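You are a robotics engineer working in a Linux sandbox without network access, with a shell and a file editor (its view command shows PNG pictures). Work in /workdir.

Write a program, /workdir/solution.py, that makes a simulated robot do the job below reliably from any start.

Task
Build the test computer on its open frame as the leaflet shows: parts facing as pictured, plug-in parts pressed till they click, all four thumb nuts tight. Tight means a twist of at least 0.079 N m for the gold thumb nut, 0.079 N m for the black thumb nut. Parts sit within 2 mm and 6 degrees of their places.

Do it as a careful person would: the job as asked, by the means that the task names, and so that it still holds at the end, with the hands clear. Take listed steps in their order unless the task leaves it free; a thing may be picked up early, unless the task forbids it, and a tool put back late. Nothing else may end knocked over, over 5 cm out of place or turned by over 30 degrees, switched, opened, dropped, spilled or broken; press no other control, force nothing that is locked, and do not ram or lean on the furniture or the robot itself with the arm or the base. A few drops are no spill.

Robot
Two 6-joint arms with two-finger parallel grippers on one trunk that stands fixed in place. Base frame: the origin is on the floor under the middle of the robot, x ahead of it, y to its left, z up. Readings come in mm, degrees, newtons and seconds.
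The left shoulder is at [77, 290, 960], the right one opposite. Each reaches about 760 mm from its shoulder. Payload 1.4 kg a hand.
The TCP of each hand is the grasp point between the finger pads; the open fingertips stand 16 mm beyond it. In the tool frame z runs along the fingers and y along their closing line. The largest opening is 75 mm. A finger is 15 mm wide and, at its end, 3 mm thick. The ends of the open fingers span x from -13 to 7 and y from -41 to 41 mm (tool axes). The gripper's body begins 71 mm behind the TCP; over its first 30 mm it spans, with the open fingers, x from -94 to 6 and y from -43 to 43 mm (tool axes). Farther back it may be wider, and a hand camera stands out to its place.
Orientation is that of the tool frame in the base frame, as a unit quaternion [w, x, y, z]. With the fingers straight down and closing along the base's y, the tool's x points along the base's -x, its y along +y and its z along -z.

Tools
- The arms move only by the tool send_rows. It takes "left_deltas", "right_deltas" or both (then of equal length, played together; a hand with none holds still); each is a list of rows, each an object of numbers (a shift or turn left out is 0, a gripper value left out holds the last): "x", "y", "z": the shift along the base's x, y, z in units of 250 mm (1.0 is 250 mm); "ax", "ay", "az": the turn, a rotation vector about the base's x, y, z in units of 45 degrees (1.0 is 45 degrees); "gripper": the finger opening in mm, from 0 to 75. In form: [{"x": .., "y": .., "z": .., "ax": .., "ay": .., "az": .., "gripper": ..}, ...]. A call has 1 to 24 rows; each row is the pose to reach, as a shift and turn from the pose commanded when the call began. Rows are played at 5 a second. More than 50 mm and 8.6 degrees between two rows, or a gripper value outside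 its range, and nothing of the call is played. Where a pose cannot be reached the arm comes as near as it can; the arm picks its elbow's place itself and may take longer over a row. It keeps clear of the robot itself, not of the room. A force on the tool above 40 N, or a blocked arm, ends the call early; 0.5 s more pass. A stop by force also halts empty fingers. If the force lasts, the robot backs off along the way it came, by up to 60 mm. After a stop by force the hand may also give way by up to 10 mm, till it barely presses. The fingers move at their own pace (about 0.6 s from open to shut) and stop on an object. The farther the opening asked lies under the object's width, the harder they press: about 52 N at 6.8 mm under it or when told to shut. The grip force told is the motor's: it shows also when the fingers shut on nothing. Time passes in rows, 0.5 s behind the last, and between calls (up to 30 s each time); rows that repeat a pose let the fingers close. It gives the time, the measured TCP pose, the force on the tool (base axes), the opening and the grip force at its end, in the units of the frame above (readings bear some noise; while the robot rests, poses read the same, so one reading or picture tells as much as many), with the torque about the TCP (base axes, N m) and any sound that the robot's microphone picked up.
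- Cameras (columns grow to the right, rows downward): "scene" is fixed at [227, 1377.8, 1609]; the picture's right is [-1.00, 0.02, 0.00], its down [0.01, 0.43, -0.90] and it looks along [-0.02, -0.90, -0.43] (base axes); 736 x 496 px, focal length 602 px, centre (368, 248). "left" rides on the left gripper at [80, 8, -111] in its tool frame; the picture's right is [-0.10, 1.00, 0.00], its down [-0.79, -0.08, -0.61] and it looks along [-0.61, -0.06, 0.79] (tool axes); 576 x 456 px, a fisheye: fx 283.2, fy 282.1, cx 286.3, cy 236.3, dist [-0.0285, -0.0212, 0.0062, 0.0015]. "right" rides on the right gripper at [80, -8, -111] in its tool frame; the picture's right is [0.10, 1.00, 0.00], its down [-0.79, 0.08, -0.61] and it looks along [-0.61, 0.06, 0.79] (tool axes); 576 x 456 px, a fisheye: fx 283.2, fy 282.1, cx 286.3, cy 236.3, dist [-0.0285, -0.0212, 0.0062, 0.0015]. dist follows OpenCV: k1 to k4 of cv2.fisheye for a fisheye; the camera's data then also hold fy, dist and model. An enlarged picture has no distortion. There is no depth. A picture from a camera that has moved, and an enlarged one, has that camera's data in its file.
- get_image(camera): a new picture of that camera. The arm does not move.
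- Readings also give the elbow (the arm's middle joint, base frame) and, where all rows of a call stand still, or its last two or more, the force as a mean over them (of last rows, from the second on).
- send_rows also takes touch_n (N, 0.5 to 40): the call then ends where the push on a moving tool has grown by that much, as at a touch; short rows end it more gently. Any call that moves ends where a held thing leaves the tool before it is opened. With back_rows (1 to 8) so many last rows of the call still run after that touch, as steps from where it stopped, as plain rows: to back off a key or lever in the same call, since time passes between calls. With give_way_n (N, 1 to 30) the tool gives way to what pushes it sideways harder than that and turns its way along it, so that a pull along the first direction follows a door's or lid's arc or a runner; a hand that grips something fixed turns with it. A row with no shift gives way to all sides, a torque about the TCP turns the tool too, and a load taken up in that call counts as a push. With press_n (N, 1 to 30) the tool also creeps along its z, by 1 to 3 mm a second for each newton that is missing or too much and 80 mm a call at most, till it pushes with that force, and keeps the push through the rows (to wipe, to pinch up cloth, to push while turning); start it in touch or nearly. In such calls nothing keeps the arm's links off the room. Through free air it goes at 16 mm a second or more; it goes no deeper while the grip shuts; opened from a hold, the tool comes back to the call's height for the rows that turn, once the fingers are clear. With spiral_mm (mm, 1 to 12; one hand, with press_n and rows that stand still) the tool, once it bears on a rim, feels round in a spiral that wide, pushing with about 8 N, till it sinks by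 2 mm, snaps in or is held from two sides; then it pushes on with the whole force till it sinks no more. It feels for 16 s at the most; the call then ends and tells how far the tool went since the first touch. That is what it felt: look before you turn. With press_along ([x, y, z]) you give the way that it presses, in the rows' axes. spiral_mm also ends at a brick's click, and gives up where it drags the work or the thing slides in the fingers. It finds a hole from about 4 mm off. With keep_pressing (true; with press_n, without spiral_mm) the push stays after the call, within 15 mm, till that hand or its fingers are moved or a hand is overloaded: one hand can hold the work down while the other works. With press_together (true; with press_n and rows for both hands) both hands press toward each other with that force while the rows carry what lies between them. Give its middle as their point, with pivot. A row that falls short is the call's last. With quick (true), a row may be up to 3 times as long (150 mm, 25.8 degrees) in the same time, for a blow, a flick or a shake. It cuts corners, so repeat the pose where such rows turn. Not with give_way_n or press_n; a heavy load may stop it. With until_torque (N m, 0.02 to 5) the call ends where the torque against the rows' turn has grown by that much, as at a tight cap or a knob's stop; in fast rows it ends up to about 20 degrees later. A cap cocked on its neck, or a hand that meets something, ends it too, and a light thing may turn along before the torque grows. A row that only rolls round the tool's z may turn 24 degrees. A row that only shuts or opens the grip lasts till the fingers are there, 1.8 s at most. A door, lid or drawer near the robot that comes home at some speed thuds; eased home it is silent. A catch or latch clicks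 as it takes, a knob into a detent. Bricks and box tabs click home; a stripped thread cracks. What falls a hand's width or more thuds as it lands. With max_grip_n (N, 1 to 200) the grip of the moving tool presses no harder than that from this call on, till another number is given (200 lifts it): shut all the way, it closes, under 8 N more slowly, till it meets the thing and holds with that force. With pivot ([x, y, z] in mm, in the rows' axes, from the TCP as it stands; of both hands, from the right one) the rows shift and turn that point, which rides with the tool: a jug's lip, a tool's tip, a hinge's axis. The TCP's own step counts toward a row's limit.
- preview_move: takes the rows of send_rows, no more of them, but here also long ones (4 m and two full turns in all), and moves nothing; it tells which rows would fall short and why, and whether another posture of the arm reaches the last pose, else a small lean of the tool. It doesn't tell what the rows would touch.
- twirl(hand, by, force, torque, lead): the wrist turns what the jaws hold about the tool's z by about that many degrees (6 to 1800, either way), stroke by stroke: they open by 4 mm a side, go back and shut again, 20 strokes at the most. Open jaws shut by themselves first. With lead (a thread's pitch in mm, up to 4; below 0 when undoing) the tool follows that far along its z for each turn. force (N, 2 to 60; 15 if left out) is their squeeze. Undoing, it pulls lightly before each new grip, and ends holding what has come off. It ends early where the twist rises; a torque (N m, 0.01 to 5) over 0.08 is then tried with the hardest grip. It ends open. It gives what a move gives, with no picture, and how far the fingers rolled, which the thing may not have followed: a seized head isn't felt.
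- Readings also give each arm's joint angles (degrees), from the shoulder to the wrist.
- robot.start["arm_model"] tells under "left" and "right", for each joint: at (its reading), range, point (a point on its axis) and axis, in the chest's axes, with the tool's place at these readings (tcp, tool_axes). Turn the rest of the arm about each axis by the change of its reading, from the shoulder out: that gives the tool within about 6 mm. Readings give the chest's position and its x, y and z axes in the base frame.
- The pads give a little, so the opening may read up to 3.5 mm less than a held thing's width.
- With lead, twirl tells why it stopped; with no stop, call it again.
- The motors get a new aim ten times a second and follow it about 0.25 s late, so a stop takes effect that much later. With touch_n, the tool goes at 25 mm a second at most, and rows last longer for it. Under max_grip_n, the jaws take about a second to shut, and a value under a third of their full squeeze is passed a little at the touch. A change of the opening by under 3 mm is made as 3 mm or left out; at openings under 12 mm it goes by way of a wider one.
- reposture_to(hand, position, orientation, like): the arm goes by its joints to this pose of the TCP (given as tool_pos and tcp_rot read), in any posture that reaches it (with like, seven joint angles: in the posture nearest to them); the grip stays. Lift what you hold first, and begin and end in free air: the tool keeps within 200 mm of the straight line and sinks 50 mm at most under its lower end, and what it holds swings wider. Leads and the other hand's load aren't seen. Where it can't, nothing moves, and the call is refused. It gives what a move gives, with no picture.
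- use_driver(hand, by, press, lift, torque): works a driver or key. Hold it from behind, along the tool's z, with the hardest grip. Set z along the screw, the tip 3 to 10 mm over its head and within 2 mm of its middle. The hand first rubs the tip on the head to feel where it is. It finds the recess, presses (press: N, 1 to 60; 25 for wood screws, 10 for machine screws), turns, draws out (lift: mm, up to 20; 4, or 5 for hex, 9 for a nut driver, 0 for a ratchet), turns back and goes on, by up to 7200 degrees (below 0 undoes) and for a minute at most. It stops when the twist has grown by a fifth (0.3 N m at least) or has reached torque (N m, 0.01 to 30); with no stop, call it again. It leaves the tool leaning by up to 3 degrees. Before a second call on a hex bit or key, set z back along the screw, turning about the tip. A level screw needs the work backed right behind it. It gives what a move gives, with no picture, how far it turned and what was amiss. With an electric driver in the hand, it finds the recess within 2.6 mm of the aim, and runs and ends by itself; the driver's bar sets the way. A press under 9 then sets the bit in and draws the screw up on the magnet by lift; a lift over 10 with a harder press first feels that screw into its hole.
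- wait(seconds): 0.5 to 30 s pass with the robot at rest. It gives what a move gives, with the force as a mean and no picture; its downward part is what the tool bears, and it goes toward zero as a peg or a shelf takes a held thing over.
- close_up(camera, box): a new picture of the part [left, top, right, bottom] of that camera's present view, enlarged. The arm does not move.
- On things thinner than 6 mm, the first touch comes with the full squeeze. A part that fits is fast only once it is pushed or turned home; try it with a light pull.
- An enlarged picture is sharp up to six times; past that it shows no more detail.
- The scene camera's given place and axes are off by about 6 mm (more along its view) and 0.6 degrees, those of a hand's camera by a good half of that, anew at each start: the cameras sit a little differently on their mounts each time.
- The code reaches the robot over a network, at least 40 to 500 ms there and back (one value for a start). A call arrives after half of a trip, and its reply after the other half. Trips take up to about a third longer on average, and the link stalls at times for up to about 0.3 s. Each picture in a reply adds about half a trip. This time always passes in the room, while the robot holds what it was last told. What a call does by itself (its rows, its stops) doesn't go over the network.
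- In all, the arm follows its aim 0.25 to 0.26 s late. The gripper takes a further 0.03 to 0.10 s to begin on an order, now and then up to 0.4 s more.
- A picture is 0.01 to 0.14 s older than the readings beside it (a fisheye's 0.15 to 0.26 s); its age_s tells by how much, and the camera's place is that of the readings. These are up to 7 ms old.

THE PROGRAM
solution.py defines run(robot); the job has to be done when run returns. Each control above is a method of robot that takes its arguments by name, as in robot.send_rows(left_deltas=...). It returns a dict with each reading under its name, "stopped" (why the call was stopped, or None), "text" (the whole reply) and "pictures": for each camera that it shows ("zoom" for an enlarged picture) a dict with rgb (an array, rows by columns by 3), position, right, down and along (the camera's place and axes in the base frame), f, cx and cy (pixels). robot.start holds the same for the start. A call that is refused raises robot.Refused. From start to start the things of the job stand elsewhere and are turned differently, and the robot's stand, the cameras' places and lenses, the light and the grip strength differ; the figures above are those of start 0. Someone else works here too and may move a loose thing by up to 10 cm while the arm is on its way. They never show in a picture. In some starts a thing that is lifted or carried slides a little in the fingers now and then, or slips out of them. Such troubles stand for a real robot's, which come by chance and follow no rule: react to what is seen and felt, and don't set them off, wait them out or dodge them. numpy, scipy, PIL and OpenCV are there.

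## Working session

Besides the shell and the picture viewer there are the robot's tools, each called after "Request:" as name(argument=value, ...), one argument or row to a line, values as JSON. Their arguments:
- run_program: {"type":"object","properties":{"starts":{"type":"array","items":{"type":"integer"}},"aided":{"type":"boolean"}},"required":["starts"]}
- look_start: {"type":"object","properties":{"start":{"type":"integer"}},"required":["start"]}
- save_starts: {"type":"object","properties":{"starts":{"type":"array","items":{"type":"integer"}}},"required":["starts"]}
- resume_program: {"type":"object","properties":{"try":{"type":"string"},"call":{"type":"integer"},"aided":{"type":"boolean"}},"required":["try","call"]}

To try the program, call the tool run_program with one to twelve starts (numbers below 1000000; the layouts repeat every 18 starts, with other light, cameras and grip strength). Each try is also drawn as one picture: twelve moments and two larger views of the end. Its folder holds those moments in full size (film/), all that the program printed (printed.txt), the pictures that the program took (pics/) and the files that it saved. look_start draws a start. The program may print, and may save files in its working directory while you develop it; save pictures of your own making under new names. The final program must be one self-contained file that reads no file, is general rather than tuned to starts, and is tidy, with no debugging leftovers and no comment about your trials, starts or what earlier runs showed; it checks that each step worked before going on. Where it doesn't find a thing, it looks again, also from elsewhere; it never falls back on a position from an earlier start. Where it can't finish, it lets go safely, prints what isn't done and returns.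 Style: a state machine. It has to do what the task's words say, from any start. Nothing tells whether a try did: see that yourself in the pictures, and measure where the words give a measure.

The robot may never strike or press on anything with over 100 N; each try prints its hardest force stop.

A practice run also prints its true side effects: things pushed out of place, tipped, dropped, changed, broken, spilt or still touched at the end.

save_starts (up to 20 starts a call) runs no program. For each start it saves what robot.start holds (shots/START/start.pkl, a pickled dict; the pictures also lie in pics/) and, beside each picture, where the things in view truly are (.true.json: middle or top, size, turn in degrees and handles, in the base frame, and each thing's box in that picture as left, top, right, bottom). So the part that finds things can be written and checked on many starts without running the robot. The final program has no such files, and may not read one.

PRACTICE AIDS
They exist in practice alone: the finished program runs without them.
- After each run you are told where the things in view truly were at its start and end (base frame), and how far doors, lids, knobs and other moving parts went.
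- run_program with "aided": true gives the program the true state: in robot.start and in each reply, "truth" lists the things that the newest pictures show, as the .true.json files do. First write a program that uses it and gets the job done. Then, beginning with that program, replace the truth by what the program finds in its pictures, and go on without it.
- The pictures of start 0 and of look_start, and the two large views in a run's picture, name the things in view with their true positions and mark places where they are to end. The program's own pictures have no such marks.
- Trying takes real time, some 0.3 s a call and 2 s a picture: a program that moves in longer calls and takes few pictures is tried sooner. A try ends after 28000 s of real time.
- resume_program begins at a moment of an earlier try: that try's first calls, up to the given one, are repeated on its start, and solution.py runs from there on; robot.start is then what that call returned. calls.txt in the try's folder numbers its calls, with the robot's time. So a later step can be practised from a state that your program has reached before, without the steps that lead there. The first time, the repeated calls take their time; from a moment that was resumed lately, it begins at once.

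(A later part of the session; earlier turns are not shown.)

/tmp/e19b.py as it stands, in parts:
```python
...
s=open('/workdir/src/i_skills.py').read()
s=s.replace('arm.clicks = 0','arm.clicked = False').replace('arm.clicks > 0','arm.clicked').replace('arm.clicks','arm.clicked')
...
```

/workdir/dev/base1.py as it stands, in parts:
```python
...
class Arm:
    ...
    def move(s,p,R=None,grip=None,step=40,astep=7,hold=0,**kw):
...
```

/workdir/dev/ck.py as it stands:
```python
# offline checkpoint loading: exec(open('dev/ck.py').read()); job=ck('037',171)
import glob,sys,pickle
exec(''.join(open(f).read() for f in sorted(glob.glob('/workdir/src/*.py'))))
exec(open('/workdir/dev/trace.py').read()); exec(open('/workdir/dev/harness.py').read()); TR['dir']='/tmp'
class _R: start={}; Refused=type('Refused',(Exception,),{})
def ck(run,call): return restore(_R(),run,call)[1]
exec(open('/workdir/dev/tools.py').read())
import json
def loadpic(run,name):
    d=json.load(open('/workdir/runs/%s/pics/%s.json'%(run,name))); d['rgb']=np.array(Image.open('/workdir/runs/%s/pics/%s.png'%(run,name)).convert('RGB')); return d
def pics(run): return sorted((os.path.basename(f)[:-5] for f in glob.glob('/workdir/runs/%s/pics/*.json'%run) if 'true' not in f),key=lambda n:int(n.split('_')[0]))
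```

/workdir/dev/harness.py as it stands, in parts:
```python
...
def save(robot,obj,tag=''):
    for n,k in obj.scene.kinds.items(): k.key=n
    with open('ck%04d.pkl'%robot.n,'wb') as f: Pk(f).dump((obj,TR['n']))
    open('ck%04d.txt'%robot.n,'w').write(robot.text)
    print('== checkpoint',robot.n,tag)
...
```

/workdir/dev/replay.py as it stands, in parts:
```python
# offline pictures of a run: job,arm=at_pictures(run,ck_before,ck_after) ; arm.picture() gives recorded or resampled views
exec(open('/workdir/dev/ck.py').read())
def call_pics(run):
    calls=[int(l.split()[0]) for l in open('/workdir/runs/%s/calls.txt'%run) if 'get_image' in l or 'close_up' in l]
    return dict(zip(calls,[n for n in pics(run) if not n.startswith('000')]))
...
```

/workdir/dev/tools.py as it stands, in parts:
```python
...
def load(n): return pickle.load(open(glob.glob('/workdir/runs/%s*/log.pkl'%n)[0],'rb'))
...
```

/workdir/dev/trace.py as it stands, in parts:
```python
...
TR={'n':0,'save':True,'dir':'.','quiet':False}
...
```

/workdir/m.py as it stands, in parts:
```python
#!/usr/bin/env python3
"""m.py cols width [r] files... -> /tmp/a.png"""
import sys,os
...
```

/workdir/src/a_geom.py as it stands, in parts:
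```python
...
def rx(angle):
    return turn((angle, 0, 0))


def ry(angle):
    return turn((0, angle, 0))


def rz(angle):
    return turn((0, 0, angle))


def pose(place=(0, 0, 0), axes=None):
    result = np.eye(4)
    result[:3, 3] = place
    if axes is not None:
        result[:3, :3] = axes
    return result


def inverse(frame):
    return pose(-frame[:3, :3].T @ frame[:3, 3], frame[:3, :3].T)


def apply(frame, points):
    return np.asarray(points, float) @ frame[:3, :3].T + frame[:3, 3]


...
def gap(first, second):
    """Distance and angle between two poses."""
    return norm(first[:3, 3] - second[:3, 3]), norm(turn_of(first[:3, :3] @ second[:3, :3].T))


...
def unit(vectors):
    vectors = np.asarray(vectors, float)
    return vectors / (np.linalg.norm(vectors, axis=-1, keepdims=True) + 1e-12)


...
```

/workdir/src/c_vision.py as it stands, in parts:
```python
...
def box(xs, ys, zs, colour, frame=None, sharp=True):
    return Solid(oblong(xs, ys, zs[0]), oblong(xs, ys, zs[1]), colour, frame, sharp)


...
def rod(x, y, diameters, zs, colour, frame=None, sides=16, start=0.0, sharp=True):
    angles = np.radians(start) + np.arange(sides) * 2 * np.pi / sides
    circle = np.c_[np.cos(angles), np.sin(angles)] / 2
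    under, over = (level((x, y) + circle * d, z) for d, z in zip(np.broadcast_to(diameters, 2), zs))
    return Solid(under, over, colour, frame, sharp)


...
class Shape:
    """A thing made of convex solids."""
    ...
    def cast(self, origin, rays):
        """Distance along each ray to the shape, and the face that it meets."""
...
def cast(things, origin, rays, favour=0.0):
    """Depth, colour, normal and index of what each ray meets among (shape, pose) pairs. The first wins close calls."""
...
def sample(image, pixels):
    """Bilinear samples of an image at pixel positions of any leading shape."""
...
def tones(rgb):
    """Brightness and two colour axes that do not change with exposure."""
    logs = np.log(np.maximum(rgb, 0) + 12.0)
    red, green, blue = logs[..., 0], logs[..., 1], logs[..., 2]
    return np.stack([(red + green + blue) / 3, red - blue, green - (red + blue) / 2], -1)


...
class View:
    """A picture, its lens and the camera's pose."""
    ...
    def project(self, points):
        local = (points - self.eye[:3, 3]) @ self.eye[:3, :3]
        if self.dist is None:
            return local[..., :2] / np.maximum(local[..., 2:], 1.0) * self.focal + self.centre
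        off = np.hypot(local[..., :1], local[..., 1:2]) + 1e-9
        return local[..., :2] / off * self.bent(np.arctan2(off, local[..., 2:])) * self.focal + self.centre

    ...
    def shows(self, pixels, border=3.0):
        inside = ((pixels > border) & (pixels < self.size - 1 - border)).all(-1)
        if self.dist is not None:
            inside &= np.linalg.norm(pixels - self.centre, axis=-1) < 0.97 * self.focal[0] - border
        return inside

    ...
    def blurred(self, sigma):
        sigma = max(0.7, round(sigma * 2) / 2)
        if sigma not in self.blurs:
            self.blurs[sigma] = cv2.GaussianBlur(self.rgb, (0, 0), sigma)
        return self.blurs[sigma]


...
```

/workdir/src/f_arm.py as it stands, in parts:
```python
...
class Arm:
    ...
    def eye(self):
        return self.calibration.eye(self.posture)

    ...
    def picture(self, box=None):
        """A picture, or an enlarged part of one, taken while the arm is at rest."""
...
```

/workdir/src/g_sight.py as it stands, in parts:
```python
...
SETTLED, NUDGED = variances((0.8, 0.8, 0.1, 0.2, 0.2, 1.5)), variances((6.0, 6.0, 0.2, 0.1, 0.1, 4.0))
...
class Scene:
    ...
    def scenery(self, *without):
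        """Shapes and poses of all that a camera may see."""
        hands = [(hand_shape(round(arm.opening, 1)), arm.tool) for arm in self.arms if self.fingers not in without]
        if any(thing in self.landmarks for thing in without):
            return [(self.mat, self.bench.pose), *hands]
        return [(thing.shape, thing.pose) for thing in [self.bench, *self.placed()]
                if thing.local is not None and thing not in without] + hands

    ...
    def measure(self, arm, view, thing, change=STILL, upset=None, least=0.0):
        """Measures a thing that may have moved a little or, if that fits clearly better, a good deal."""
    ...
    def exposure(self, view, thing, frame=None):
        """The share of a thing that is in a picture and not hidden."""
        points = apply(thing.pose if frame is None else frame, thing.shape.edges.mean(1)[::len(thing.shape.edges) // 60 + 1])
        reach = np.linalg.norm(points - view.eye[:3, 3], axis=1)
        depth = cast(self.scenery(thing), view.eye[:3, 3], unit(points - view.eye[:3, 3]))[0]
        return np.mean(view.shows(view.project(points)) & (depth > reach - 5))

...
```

```bash
cd /workdir && grep -H "== checkpoint.*fan" runs/0[45]*/printed.txt | awk -F'[/ ]' '{print $2,$5,$6}' | awk '{a[$1]=a[$1]" "$2":"$3} END{for(k in a) print k,a[k]}' | sort | cut -c1-260; cat dev/harness.py | head -60
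```

```text
045_start22  527:coax 527:drag 538:coax 538:tip_up 549:pick 558:put_down 565:pick 576:deliver 578:recover 579:search 583:search 589:search 593:search 597:search 601:search 606:search 609:search 614:search 618:search 622:search 625:search 630:search 633:search 
047_start24  524:coax 524:drag 535:coax 535:drag 545:coax 545:tip_up 556:pick 564:put_down 571:pick 581:deliver 584:recover 585:search 588:deliver 601:check
049_start24  720:coax 720:drag 733:coax 733:drag 743:coax 743:tip_up 754:pick 764:put_down 772:pick 784:deliver 798:recover 799:deliver 811:recover 812:deliver 812:put_down 820:pick 833:deliver 847:check 849:press 863:check
050_start28  1151:pick 1160:deliver 1162:recover 1164:search 1168:search 1174:search 1179:search 1184:pick 1196:deliver 1203:recover 1205:search 1209:search 1214:search
051_start27  850:coax 850:drag 861:coax 861:drag 872:coax 872:drag 882:coax 882:drag 892:coax 892:drag 902:coax 902:drag 912:coax 912:drag 922:coax 922:drag 932:coax 932:drag 942:coax 942:drag 952:coax 952:drag 962:coax 962:drag 973:coax 973:drag 983:coax 983:
051_start34  1012:pick 1021:put_down 1029:pick 1037:deliver 1048:check 1050:press 1063:check
052_start26  813:pick 823:deliver 828:recover 829:deliver 833:recover 834:deliver 834:put_down 842:pick 850:deliver 855:recover 856:deliver 860:recover 861:deliver 861:put_down 869:pick 878:deliver 883:recover 884:deliver 884:put_down
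052_start51  953:coax 953:drag 956:recover 957:review 963:search 966:search 969:search 973:coax 973:drag 981:recover 982:review 987:coax 987:drag 994:recover 995:review 1000:coax 1000:drag 1007:recover 1008:review 1014:coax 1014:drag 1023:recover 1024:review
054_start30  713:pick 727:deliver 740:check 743:press 757:check 759:accept
055_start45  757:coax 757:drag 769:coax 769:drag 783:coax 783:drag 798:coax 798:shove 813:coax 813:drag 828:coax 828:drag 838:coax 838:drag 848:coax 848:drag 862:coax 862:drag 875:coax 875:tip_up 886:pick 895:hand_over 911:deliver 922:check 924:press 937:check
055_start52  895:pick 910:put_down 918:pick 932:deliver 976:check 980:press 993:check 995:accept
056_start69  287:coax 287:drag 293:coax 293:drag 309:coax 309:drag 322:coax 322:drag 334:coax 334:drag 348:coax 348:drag 360:coax 360:drag 372:coax 372:drag 382:coax 382:drag 396:coax 396:drag 408:coax 408:drag 420:search 426:coax 426:drag 438:coax 438:drag 45
import io, sys, types
class Proxy:
    def __init__(s,robot,n=0): s.t=0; s.text=robot.start.get('text',''); s._r=robot; s.n=n; s.start=robot.start; s.Refused=robot.Refused
    def __getattr__(s,name):
        if name.startswith('_'): raise AttributeError(name)
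        f=getattr(s._r,name)
        def g(**k):
            s.n+=1; r=f(**k); s.t=r.get('t',s.t); s.text=r.get('text','')
            h=[l for l in r.get('text','').splitlines() if l.startswith('heard')]
            if h or r.get('stopped') or 'out of reach' in r.get('text',''): print('   #%d %s %s %s'%(s.n,name,h,r.get('stopped')),[l for l in r['text'].splitlines() if 'reach' in l or 'body' in l])
            return r
        return g
G=globals()
class Pk(pickle.Pickler):
    def persistent_id(s,o):
        if isinstance(o,Proxy): return 'robot'
        if isinstance(o,type) and G.get(o.__name__) is o and o.__module__==G['__name__']: return 'class:'+o.__name__
        if 'Kind' in G and isinstance(o,Kind) and getattr(o,'key',None): return 'kind:'+o.key
        if isinstance(o,np.ndarray) and o.size>200000: return 'none'
        if isinstance(o,Relief): return 'none'
class Up(pickle.Unpickler):
    def persistent_load(s,p):
        if p=='robot': return s.robot
        if p=='none': return None
        if p.startswith('kind:'): return s.kinds[p[5:]]
        return G[p[6:]]
def save(robot,obj,tag=''):
    for n,k in obj.scene.kinds.items(): k.key=n
    with open('ck%04d.pkl'%robot.n,'wb') as f: Pk(f).dump((obj,TR['n']))
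    open('ck%04d.txt'%robot.n,'w').write(robot.text)
    print('== checkpoint',robot.n,tag)
def restore(robot,run,call):
    robot=Proxy(robot,call)
    u=Up(open(glob.glob('/workdir/runs/%s*/ck%04d.pkl'%(run,call))[0],'rb')); u.robot=robot; u.kinds=catalogue()
    obj,TR['n']=u.load()
    obj.scene.__dict__.pop('bare',None); obj.scene.bench.shape=joined([(obj.scene.mat,pose()),*trays()])
    for t in obj.scene.things:
        if getattr(t,'last',None) is not None and t.last.ndim==1: t.last=pose(t.last)
    for o,d in [(obj,dict(failed=None,start_afresh=False,hand=None,lookouts=20,coaxings=0,set_aside=[]))]+[(t,dict(last=None)) for t in obj.scene.things]+EXTRA(obj):
        for k,v in d.items(): o.__dict__.setdefault(k,v)
    for t in obj.scene.things:
        if t is not obj.scene.computer: t.shape=t.kind.shape
    return robot,obj
import glob
def where(scene):
    for t in scene.things: print('  %-14s'%t.name,None if t.local is None else ((t.middle-scene.bench.pose[:3,3]).round(1).tolist(),round(heading(t.pose)),round(lean(t.pose))),t.seen)
def rel(K,thing,local):
    d=inverse(K.scene.computer.pose@local)@thing.pose; return 'rel %s %s'%(d[:3,3].round(2),turn_of(d).round(1))
def snap(K,A,points,margin=20):
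    v=K.scene.zoom(A,points,margin); TR['n']+=1; cv2.imwrite('m%03d.jpg'%TR['n'],np.clip(v.rgb,0,255).astype(np.uint8)[::-1,::-1,::-1]); print('snap',TR['n'])

def drive(robot,job,until=None,stop_on_trouble=True,skip=(),patience=99,cap=4200):
    """runs the state machine with checkpoints"""
    t0=time.time()
    while job.state is not None:
        st=job.state
        if st=='choose' and job.troubles>=patience and job.steps:
            s=job.steps.pop(0); print('!!!! GIVING UP',s.name); job.troubles,job.searches,job.coaxings,job.shunned,job.start_afresh=0,0,0,[],True
            if s.name=='cooler': job.steps.pop(0)
        while job.state=='choose' and job.steps and job.steps[0].name in skip: job.steps.pop(0)
```

```bash
cd /workdir && sed -n 1,260p src/c_vision.py
```

```text
# -------------------------------------------------------------------- shapes

class Solid:
    """A convex body between two polygons with parallel sides."""

    def __init__(self, under, over, colour, frame=None, sharp=True):
        frame = np.eye(4) if frame is None else frame
        under, over = apply(frame, under), apply(frame, over)
        count = len(under)
        index = np.arange(count)
        ahead = np.roll(index, -1)
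        self.corners = np.vstack([under, over])
        around = under[ahead] - under + over[ahead] - over
        ends = [np.cross(ring[1] - ring[0], ring[2] - ring[1]) for ring in (under, over)]
        normals = unit(np.vstack([np.cross(around, over - under), *ends]))
        bases = np.vstack([under, under[0], over[0]])
        self.normals = normals * np.sign(((bases - self.corners.mean(0)) * normals).sum(1))[:, None]
        self.offsets = (self.normals * bases).sum(1)
        self.edges = np.concatenate([np.stack(pair, 1) for pair in
                                     ((under, under[ahead]), (over, over[ahead]), (under, over))])
        self.faces = np.vstack([np.c_[index, np.full(count, count)], np.c_[index, np.full(count, count + 1)],
                                np.c_[index, np.roll(index, 1)]])
        self.soft = np.r_[np.zeros(2 * count, bool), np.full(count, count > 8)]
        self.colour = np.full(3, np.nan) if colour is None else np.array(colour, float)
        self.sharp = sharp


def level(outline, z):
    return np.c_[np.asarray(outline, float), np.full(len(outline), z)]


def oblong(xs, ys, z):
    return level([(xs[0], ys[0]), (xs[1], ys[0]), (xs[1], ys[1]), (xs[0], ys[1])], z)


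def prism(outline, zs, colour, frame=None, sharp=True):
    return Solid(level(outline, zs[0]), level(outline, zs[1]), colour, frame, sharp)


def box(xs, ys, zs, colour, frame=None, sharp=True):
    return Solid(oblong(xs, ys, zs[0]), oblong(xs, ys, zs[1]), colour, frame, sharp)


def span(middle, width):
    return middle - width / 2, middle + width / 2


def rod(x, y, diameters, zs, colour, frame=None, sides=16, start=0.0, sharp=True):
    angles = np.radians(start) + np.arange(sides) * 2 * np.pi / sides
    circle = np.c_[np.cos(angles), np.sin(angles)] / 2
    under, over = (level((x, y) + circle * d, z) for d, z in zip(np.broadcast_to(diameters, 2), zs))
    return Solid(under, over, colour, frame, sharp)


def wall(xs, ys, zs, colour, inward, bevel=(0.0, 0.0)):
    """A wall whose top is bevelled on the side that inward (x, y) points to. bevel: width and depth."""
    limits = np.array([xs, ys], float)
    axis = int(inward[1] != 0)
    far = int(inward[axis] > 0)
    outer, inner = limits[axis, 1 - far], limits[axis, far]
    section = [(outer, zs[0]), (inner, zs[0]), (inner, zs[1] - bevel[1]),
               (inner - inward[axis] * bevel[0], zs[1]), (outer, zs[1])]
    if not bevel[0]:
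        return box(xs, ys, zs, colour)
    order = [0, 2, 1] if axis == 0 else [2, 0, 1]
    return Solid(*(level(section, end)[:, order] for end in limits[1 - axis]), colour)


def well(x, y, size, zs, thickness, colour, bevel=(0.0, 0.0)):
    """Four walls round a middle. size: their outer measures."""
    xs, ys = span(x, size[0]), span(y, size[1])
    wx, wy = np.broadcast_to(thickness, 2)
    return [wall((xs[0], xs[0] + wx), ys, zs, colour, (1, 0), bevel),
            wall((xs[1] - wx, xs[1]), ys, zs, colour, (-1, 0), bevel),
            wall(xs, (ys[0], ys[0] + wy), zs, colour, (0, 1), bevel),
            wall(xs, (ys[1] - wy, ys[1]), zs, colour, (0, -1), bevel)]


class Shape:
    """A thing made of convex solids."""

    def __init__(self, solids):
        self.solids = solids
        counts = np.array([len(s.offsets) for s in solids])
        self.first = np.r_[0, np.cumsum(counts)[:-1]]
        self.normals = np.vstack([s.normals for s in solids])
        self.offsets = np.concatenate([s.offsets for s in solids])
        self.colours = np.repeat([s.colour for s in solids], counts, axis=0)
        drawn = [(s, k) for s, k in zip(solids, self.first) if s.sharp] or [(solids[0], 0)]
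        self.edges = np.concatenate([s.edges for s, _ in drawn])
        self.faces = np.vstack([s.faces + k for s, k in drawn])
        self.soft = np.concatenate([s.soft for s, _ in drawn])
        self.corners = np.vstack([s.corners for s in solids])
        self.low, self.high = self.corners.min(0), self.corners.max(0)
        self.middle, self.radius = (self.low + self.high) / 2, norm(self.high - self.low) / 2
        self.centres = np.array([s.corners.mean(0) for s in solids])
        self.radii = np.array([np.linalg.norm(s.corners - s.corners.mean(0), axis=1).max() for s in solids])

    @property
    def feet(self):
        return self.corners[self.corners[:, 2] < self.low[2] + 0.5]

    def cast(self, origin, rays):
        """Distance along each ray to the shape, and the face that it meets."""
        depth, face = np.full(len(rays), np.inf), np.zeros(len(rays), int)
        toward = self.centres - origin
        near = (toward ** 2).sum(1) - (rays @ toward.T) ** 2 <= self.radii ** 2
        for k in np.flatnonzero(near.any(0)):
            solid, chosen = self.solids[k], np.flatnonzero(near[:, k])
            slope = rays[chosen] @ solid.normals.T
            slope[slope == 0] = 1e-12
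            reach = (solid.offsets - solid.normals @ origin) / slope
            entering = np.where(slope < 0, reach, -np.inf)
            enter, leave = entering.max(1), np.where(slope > 0, reach, np.inf).min(1)
            hit = (enter < leave) & (enter > 0) & (enter < depth[chosen])
            depth[chosen[hit]] = enter[hit]
            face[chosen[hit]] = self.first[k] + entering[hit].argmax(1)
        return depth, face

    def distance(self, points):
        """Distance of points from the shape, a little short near corners and negative inside."""
        heights = points @ self.normals.T - self.offsets
        return np.maximum.reduceat(heights, self.first, axis=1).min(1)


def joined(things):
    """One shape out of several (shape, pose) pairs."""
    return Shape([Solid(*np.split(solid.corners, 2), solid.colour, frame, solid.sharp)
                  for shape, frame in things for solid in shape.solids])


def cast(things, origin, rays, favour=0.0):
    """Depth, colour, normal and index of what each ray meets among (shape, pose) pairs. The first wins close calls."""
    depth, which = np.full(len(rays), np.inf), np.full(len(rays), -1)
    colour, normal = np.full((len(rays), 3), np.nan), np.zeros((len(rays), 3))
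    for k, (shape, frame) in enumerate(things):
        toward = apply(frame, shape.middle) - origin
        chosen = np.flatnonzero(toward @ toward - (rays @ toward) ** 2 <= shape.radius ** 2)
        if len(chosen):
            reach, face = shape.cast(apply(inverse(frame), origin), rays[chosen] @ frame[:3, :3])
            hit = reach < depth[chosen] - favour * (which[chosen] == 0)
            chosen, face = chosen[hit], face[hit]
            depth[chosen], which[chosen] = reach[hit], k
            colour[chosen], normal[chosen] = shape.colours[face], shape.normals[face] @ frame[:3, :3].T
    return depth, colour, normal, which


# ------------------------------------------------------------------ pictures

def sample(image, pixels):
    """Bilinear samples of an image at pixel positions of any leading shape."""
    flat = np.asarray(pixels, np.float32).reshape(-1, 2)
    count = len(flat)
    flat = np.vstack([flat, np.zeros((-count % 512, 2), np.float32)]).reshape(-1, 512, 2)
    values = cv2.remap(image, flat, None, cv2.INTER_LINEAR, borderMode=cv2.BORDER_REPLICATE)
    return values.reshape(-1, *image.shape[2:])[:count].reshape(*np.shape(pixels)[:-1], *image.shape[2:])


def tones(rgb):
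    """Brightness and two colour axes that do not change with exposure."""
    logs = np.log(np.maximum(rgb, 0) + 12.0)
    red, green, blue = logs[..., 0], logs[..., 1], logs[..., 2]
    return np.stack([(red + green + blue) / 3, red - blue, green - (red + blue) / 2], -1)


def likeness(seen, expected):
    """How well seen colours agree with expected ones, from 0 to 1; one half where none is expected."""
    want = tones(np.nan_to_num(expected, nan=100.0))
    miss = tones(seen) - want
    slack = 0.13 + 0.3 * np.hypot(want[..., 1], want[..., 2])
    dimming = np.where(miss[..., 0] < 0, 0.62, 0.48)
    value = np.exp(-0.5 * ((miss[..., 0] / dimming) ** 2 + (miss[..., 1] ** 2 + miss[..., 2] ** 2) / slack ** 2))
    return np.where(np.isnan(expected[..., 0]), 0.5, value)


class View:
    """A picture, its lens and the camera's pose."""

    def __init__(self, picture, eye=None, gain=(1.0, 1.0, 1.0)):
        self.rgb = picture["rgb"].astype(np.float32) * np.float32(gain)
        self.size = np.array(self.rgb.shape[1::-1])
        self.focal = np.array([picture["f"], picture.get("fy", picture["f"])], float)
        self.centre = np.array([picture["cx"], picture["cy"]], float) - 0.5
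        self.dist = np.array(picture["dist"], float) if "dist" in picture else None
        axes = np.array([picture["right"], picture["down"], picture["along"]], float).T
        self.read = pose(picture["position"], Rotation.from_matrix(axes).as_matrix())
        self.eye = self.read if eye is None else eye
        self.blurs = {}

    def bent(self, angle):
        square = angle * angle
        k = self.dist
        return angle * (1 + square * (k[0] + square * (k[1] + square * (k[2] + square * k[3]))))

    def project(self, points):
        local = (points - self.eye[:3, 3]) @ self.eye[:3, :3]
        if self.dist is None:
            return local[..., :2] / np.maximum(local[..., 2:], 1.0) * self.focal + self.centre
        off = np.hypot(local[..., :1], local[..., 1:2]) + 1e-9
        return local[..., :2] / off * self.bent(np.arctan2(off, local[..., 2:])) * self.focal + self.centre

    def rays(self, pixels):
        flat = (np.asarray(pixels, float) - self.centre) / self.focal
        if self.dist is None:
            return unit(np.concatenate([flat, np.ones_like(flat[..., :1])], -1)) @ self.eye[:3, :3].T
        off = np.linalg.norm(flat, axis=-1, keepdims=True) + 1e-9
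        angle = off.copy()
        for _ in range(6):
            angle = np.minimum(angle + off - self.bent(angle), 1.5)
        return np.concatenate([flat / off * np.sin(angle), np.cos(angle)], -1) @ self.eye[:3, :3].T

    def on_level(self, pixels, height):
        rays = self.rays(pixels)
        return self.eye[:3, 3] + rays * (height - self.eye[2, 3]) / np.minimum(rays[..., 2:], -1e-3)

    def shows(self, pixels, border=3.0):
        inside = ((pixels > border) & (pixels < self.size - 1 - border)).all(-1)
        if self.dist is not None:
            inside &= np.linalg.norm(pixels - self.centre, axis=-1) < 0.97 * self.focal[0] - border
        return inside

    def grain(self, point):
        """Millimetres to a pixel at a point."""
        across = unit(np.cross(point - self.eye[:3, 3], self.eye[:3, 1]))
        return 1.0 / max(norm(self.project(point + across) - self.project(point)), 1e-3)

    def blurred(self, sigma):
        sigma = max(0.7, round(sigma * 2) / 2)
        if sigma not in self.blurs:
            self.blurs[sigma] = cv2.GaussianBlur(self.rgb, (0, 0), sigma)
        return self.blurs[sigma]


# -------------------------------------------------------------- model fitting

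def shaded(colour, normal):
    return colour * np.maximum(0.62 + 0.38 * normal[..., 2:], 0.45)


def points_along(ends, step):
    """Evenly spaced points on a set of edges, with the index of the edge for each."""
    lengths = np.linalg.norm(ends[:, 1] - ends[:, 0], axis=1)
    totals = np.cumsum(lengths)
    marks = np.arange(step / 2, lengths.sum(), step)
    edge = np.minimum(np.searchsorted(totals, marks), len(totals) - 1)
    share = 1 - (totals[edge] - marks) / lengths[edge]
    return ends[edge, 0] + (ends[edge, 1] - ends[edge, 0]) * share[:, None], edge


class Outline:
    """Points on those edges of a shape that a view should show, with the colours on either side."""

    def __init__(self, view, shape, frame, others=(), most=500):
        origin = view.eye[:3, 3]
        facing = shape.normals @ apply(inverse(frame), origin) > shape.offsets
        front = facing[shape.faces]
        ends = shape.edges[np.where(shape.soft, front[:, 0] != front[:, 1], front.any(1))]
        step = np.linalg.norm(ends[:, 1] - ends[:, 0], axis=1).sum() / 1500 + 0.01
        points = apply(frame, points_along(ends, step)[0])
```

```bash
cd /workdir && mkdir -p old/ctx23 && cp src/*.py old/ctx23/ && cat > dev/fan_data.py <<'E'
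exec(open('/workdir/dev/replay.py').read())
import re
TR['save']=False; TR['quiet']=True
class Tape:
    def __init__(s,run,call,k=0): s.run=run; s.names=[n for c,n in call_pics(run).items() if c>call][k:]
    def next(s): return loadpic(s.run,s.names[0])
    def close_up(s,camera,box): return dict(pictures=dict(zoom=s.next()))
    def get_image(s,camera): return dict(pictures={camera:s.next()})
YAW={0:-7,3:84,4:166,6:-5,7:-127,9:-9,13:-135,15:-145,17:92}
out=[]
for run in '045_start22 047_start24 049_start24 051_start27 052_start51 055_start45 056_start69'.split():
    todo=[(int(m.group(1)),m.group(2)) for m in re.finditer(r'== checkpoint (\d+) (drag|shove|tip_up) fan',open('/workdir/runs/%s/printed.txt'%run).read())]
    fix=None
    for call,state in todo:
        try: job=ck(run,call)
        except Exception as e: print(run,call,'no ck',e); continue
        t=job.thing; arm=job.move.arm; S=job.scene
        if fix is None:
            yaw=YAW[int(run.split('start')[1])%18]
            true=rz(yaw)@rx(90)@rz(90)
            fix=min(range(4),key=lambda k:gap(pose(axes=true),pose(axes=t.pose[:3,:3]@rx(90*k)))[1])
            print(run,'fix',fix,gap(pose(axes=true),pose(axes=t.pose[:3,:3]@rx(90*fix)))[1])
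        arm.robot=Tape(run,call)
        if 'zoom' not in arm.robot.names[0]: continue
        v=S.picture(arm,[0,0,9,9])
        ok=S.measure(arm,v,t,SETTLED,NUDGED)
        v.eye=arm.eye
        if ok: v.blurs={}; out.append((run,call,v.__dict__,t.pose@pose(axes=rx(90*fix)),S.scenery(t)[-2:][0][1],S.exposure(v,t)))
        print(run,call,state,ok,round(S.exposure(v,t),2))
pickle.dump(out,open('/tmp/fans.pkl','wb'))
E
OMP_NUM_THREADS=1 python3 dev/fan_data.py 2>&1 | grep -v "True" | tail -30; ls -la /tmp/fans.pkl
```

```text
045_start22 fix 2 0.2460829367470134
047_start24 fix 0 0.5355120987133246
049_start24 fix 0 0.1962865765858756
051_start27 fix 1 4.446508606060251
052_start51 fix 0 0.3138098332649834
055_start45 fix 3 4.36299383056513
056_start69 fix 1 0.40275074025691876
-rw-r--r-- 1 agent agent 246896139 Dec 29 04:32 /tmp/fans.pkl
```

```bash
cd /workdir && cat > /tmp/f1.py <<'E'
exec(open('/workdir/dev/ck.py').read())
D=pickle.load(open('/tmp/fans.pkl','rb'))
def mkview(d):
    v=View.__new__(View); v.__dict__.update(d); return v
ims=[]
g=np.linspace(-44,44,264)
Y,Z=np.meshgrid(g,-g)
sel=sorted(range(len(D)),key=lambda k:-abs(unit(D[k][2]['eye'][:3,3]-D[k][3][:3,3])@D[k][3][:3,0]))
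seen={}
for k in sel:
    run,call,d,T,_,ex=D[k]
    if seen.get(run,0)>=4 or ex<.75: continue
    seen[run]=seen.get(run,0)+1
    v=mkview(d); P=np.stack([np.full_like(Y,4.),Y,Z],-1)
    im=np.clip(sample(v.rgb,v.project(apply(T,P)))*1.6,0,255).astype(np.uint8).copy()
    s=apply(inverse(T),v.eye[:3,3])
    cv2.putText(im,'%s %d'%(run,call),(2,12),0,.45,(255,255,0),1); cv2.putText(im,str(s.round().astype(int)),(2,258),0,.45,(255,255,0),1)
    ims.append((run,im))
ims=[i for _,i in sorted(ims,key=lambda e:e[0])]
while len(ims)%6: ims.append(ims[0]*0)
Image.fromarray(np.vstack([np.hstack(ims[i:i+6]) for i in range(0,len(ims),6)])).save('/tmp/a.png')
E
python3 /tmp/f1.py
```

```text
(no output)
```

View /tmp/a.png

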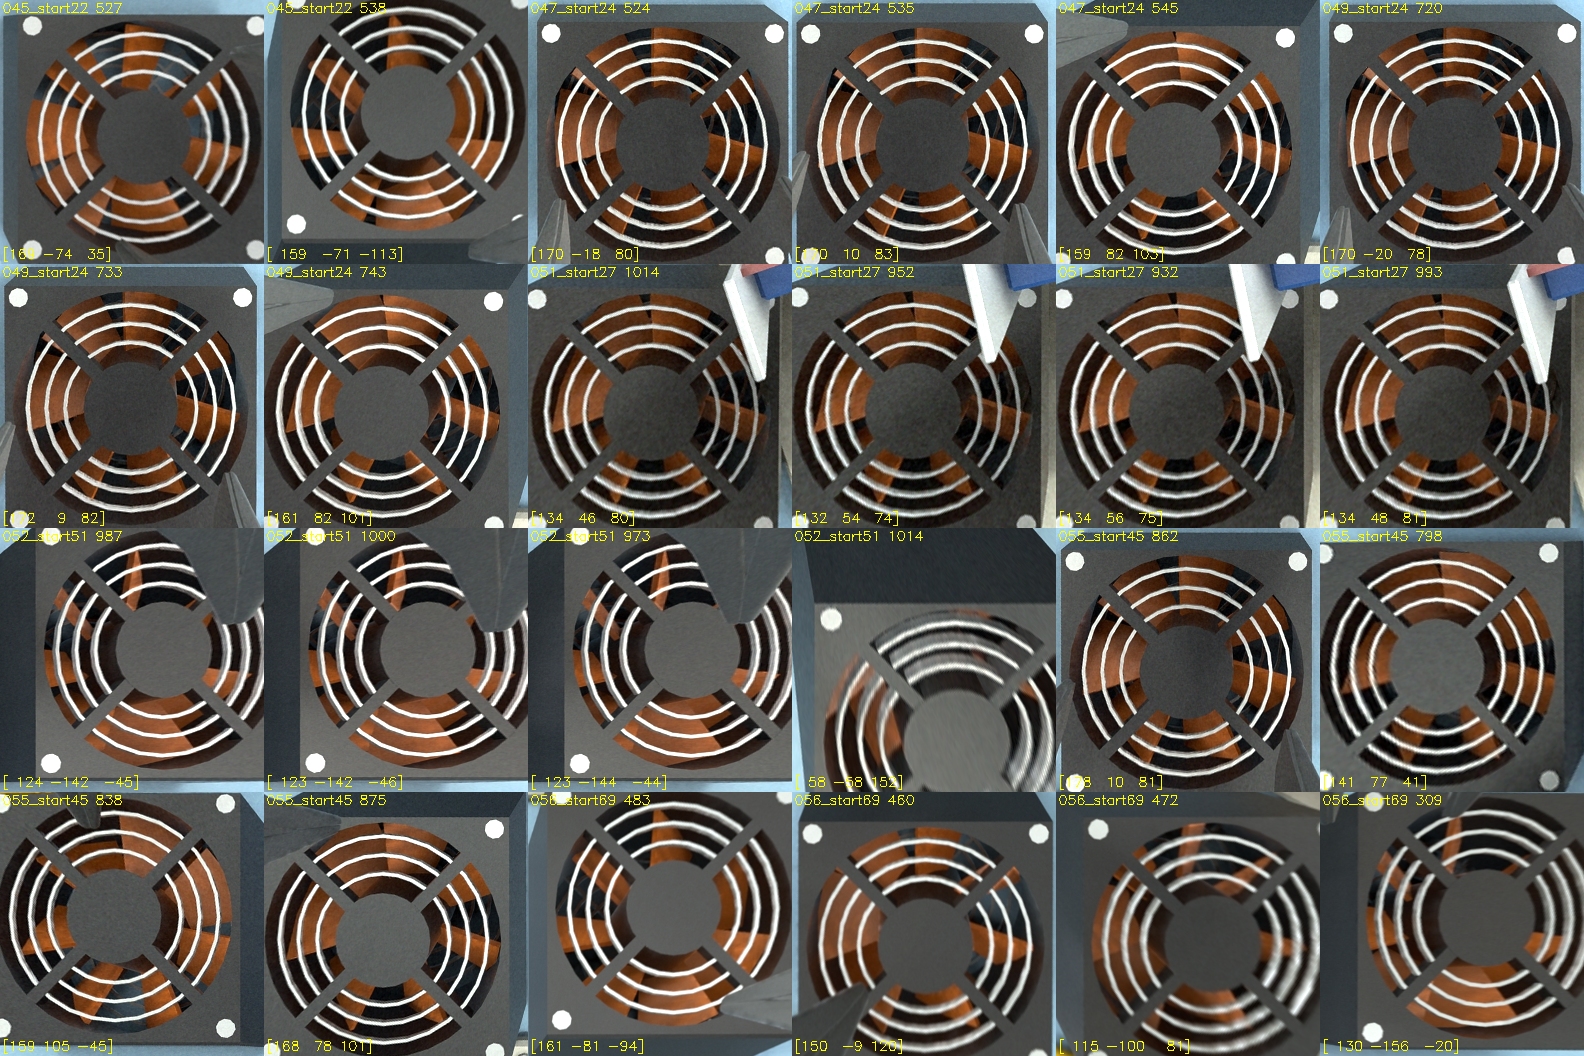

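```bash
cd /workdir && cat > /tmp/f2.py <<'E'
exec(open('/workdir/dev/ck.py').read())
from scipy.optimize import minimize
D=pickle.load(open('/tmp/fans.pkl','rb'))
def mkview(d):
    v=View.__new__(View); v.__dict__.update(d); return v
ring=np.array([rx(a)@(0,r,0) for r in np.arange(15.5,37,1.2) for a in range(0,360,3)])
S=[]
for run,call,d,T,_,ex in D:
    v=mkview(d); eye=apply(inverse(T),v.eye[:3,3]); pts=ring+(12.5*np.sign(eye[0]),0,0); px=v.project(apply(T,pts))
    o=np.clip(tones(sample(v.blurred(.7),px))[:,1],0,1)
    S.append((run,call,eye,unit(pts-eye),o,v.shows(px),ex))
def rotor(p):
    ph,pitch,chord,x0,r1,hub,th=p
    s=[box((x0-th/2,x0+th/2),(-chord/2,chord/2),(12,r1),(200,90,30),pose(axes=rx(ph+360/7*k))@pose((x0,0,0),rz(pitch))@pose((-x0,0,0))) for k in range(7)]
    s.append(rod(0,0,2*hub,(-10,10),(200,90,30),pose(axes=ry(90))))
    return Shape(s)
def score(sh,s,k=0):
    run,call,eye,rays,o,ok,ex=s; R=rx(90*k)
    m=np.isfinite(sh.cast(eye@R,rays@R)[0])
    return np.corrcoef(m[ok],o[ok])[0,1]
good=[s for s in S if unit(s[2])[0]>.65 and s[6]>.8][::2]
print(len(good))
best=None
for pitch in (35,-35):
  for ph in (-10,0,10):
    p=np.array([ph,pitch,20,0,36,14,1.]); f=np.mean([score(rotor(p),s) for s in good]); print(p,f)
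    if best is None or f>best[0]: best=f,p
r=minimize(lambda p:-np.mean([score(rotor(p),s) for s in good]),best[1],method='Nelder-Mead',options=dict(maxfev=250,initial_simplex=best[1]+np.vstack([np.zeros(7),np.diag([5,10,4,3,-2,1,1])])))
print(r.x,r.fun)
sh=rotor(r.x)
for s in S: print(s[0],s[1],round(unit(s[2])[0],2),round(s[6],2),np.round([score(sh,s,k) for k in range(4)],2))
E
OMP_NUM_THREADS=1 python3 /tmp/f2.py | awk 'NR<10 || NR%2==0'
```

```text
15
[-10.  35.  20.   0.  36.  14.   1.] 0.491486644203934
[ 0. 35. 20.  0. 36. 14.  1.] 0.21807963088566107
[10. 35. 20.  0. 36. 14.  1.] 0.05374324516529204
[-10. -35.  20.   0.  36.  14.   1.] 0.1708970737770042
[  0. -35.  20.   0.  36.  14.   1.] 0.14253385655892806
[ 10. -35.  20.   0.  36.  14.   1.] 0.03042444671405682
[-12.1   38.58  20.89  -0.66  35.59  13.7    1.76] -0.5052518959267631
045_start22 527 0.9 1.0 [0.51 0.18 0.06 0.11]
045_start22 538 0.77 1.0 [0.52 0.21 0.02 0.2 ]
047_start24 535 0.9 0.86 [ 0.52  0.17 -0.02  0.11]
049_start24 720 0.9 1.0 [0.51 0.19 0.02 0.1 ]
049_start24 743 0.78 1.0 [0.49 0.22 0.04 0.22]
051_start27 861 0.77 0.96 [0.5  0.24 0.07 0.23]
051_start27 882 0.76 0.96 [0.5  0.26 0.09 0.24]
051_start27 902 0.77 1.0 [0.51 0.25 0.07 0.24]
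051_start27 922 0.81 0.8 [0.5  0.24 0.08 0.21]
051_start27 942 0.78 1.0 [0.52 0.23 0.06 0.23]
051_start27 962 0.8 0.76 [0.45 0.22 0.07 0.19]
051_start27 983 0.81 0.8 [0.46 0.22 0.08 0.19]
051_start27 1003 0.81 0.8 [0.48 0.23 0.08 0.18]
051_start27 1025 0.81 0.8 [0.47 0.22 0.06 0.17]
051_start27 1078 0.29 1.0 [0.24 0.09 0.13 0.19]
051_start27 1106 0.76 1.0 [0.48 0.25 0.02 0.21]
052_start51 973 0.63 0.9 [0.47 0.29 0.28 0.32]
052_start51 1000 0.64 0.9 [0.49 0.29 0.26 0.32]
055_start45 757 0.65 0.78 [0.47 0.28 0.15 0.19]
055_start45 783 0.69 0.94 [0.49 0.26 0.12 0.2 ]
055_start45 813 0.64 0.76 [0.41 0.36 0.31 0.29]
055_start45 838 0.81 0.92 [ 0.54  0.24 -0.01  0.18]
055_start45 862 0.91 0.82 [ 0.51  0.17 -0.03  0.09]
056_start69 287 0.59 0.8 [0.45 0.24 0.25 0.31]
056_start69 309 0.63 0.98 [0.45 0.28 0.24 0.35]
056_start69 334 0.66 0.46 [0.46 0.28 0.22 0.32]
056_start69 360 0.75 0.74 [0.5  0.26 0.13 0.24]
056_start69 382 0.66 0.44 [0.46 0.24 0.17 0.28]
056_start69 408 0.59 0.44 [0.42 0.27 0.17 0.19]
056_start69 438 0.61 1.0 [0.43 0.28 0.18 0.18]
056_start69 460 0.78 1.0 [0.47 0.17 0.07 0.2 ]
056_start69 483 0.79 1.0 [0.52 0.23 0.01 0.19]
```

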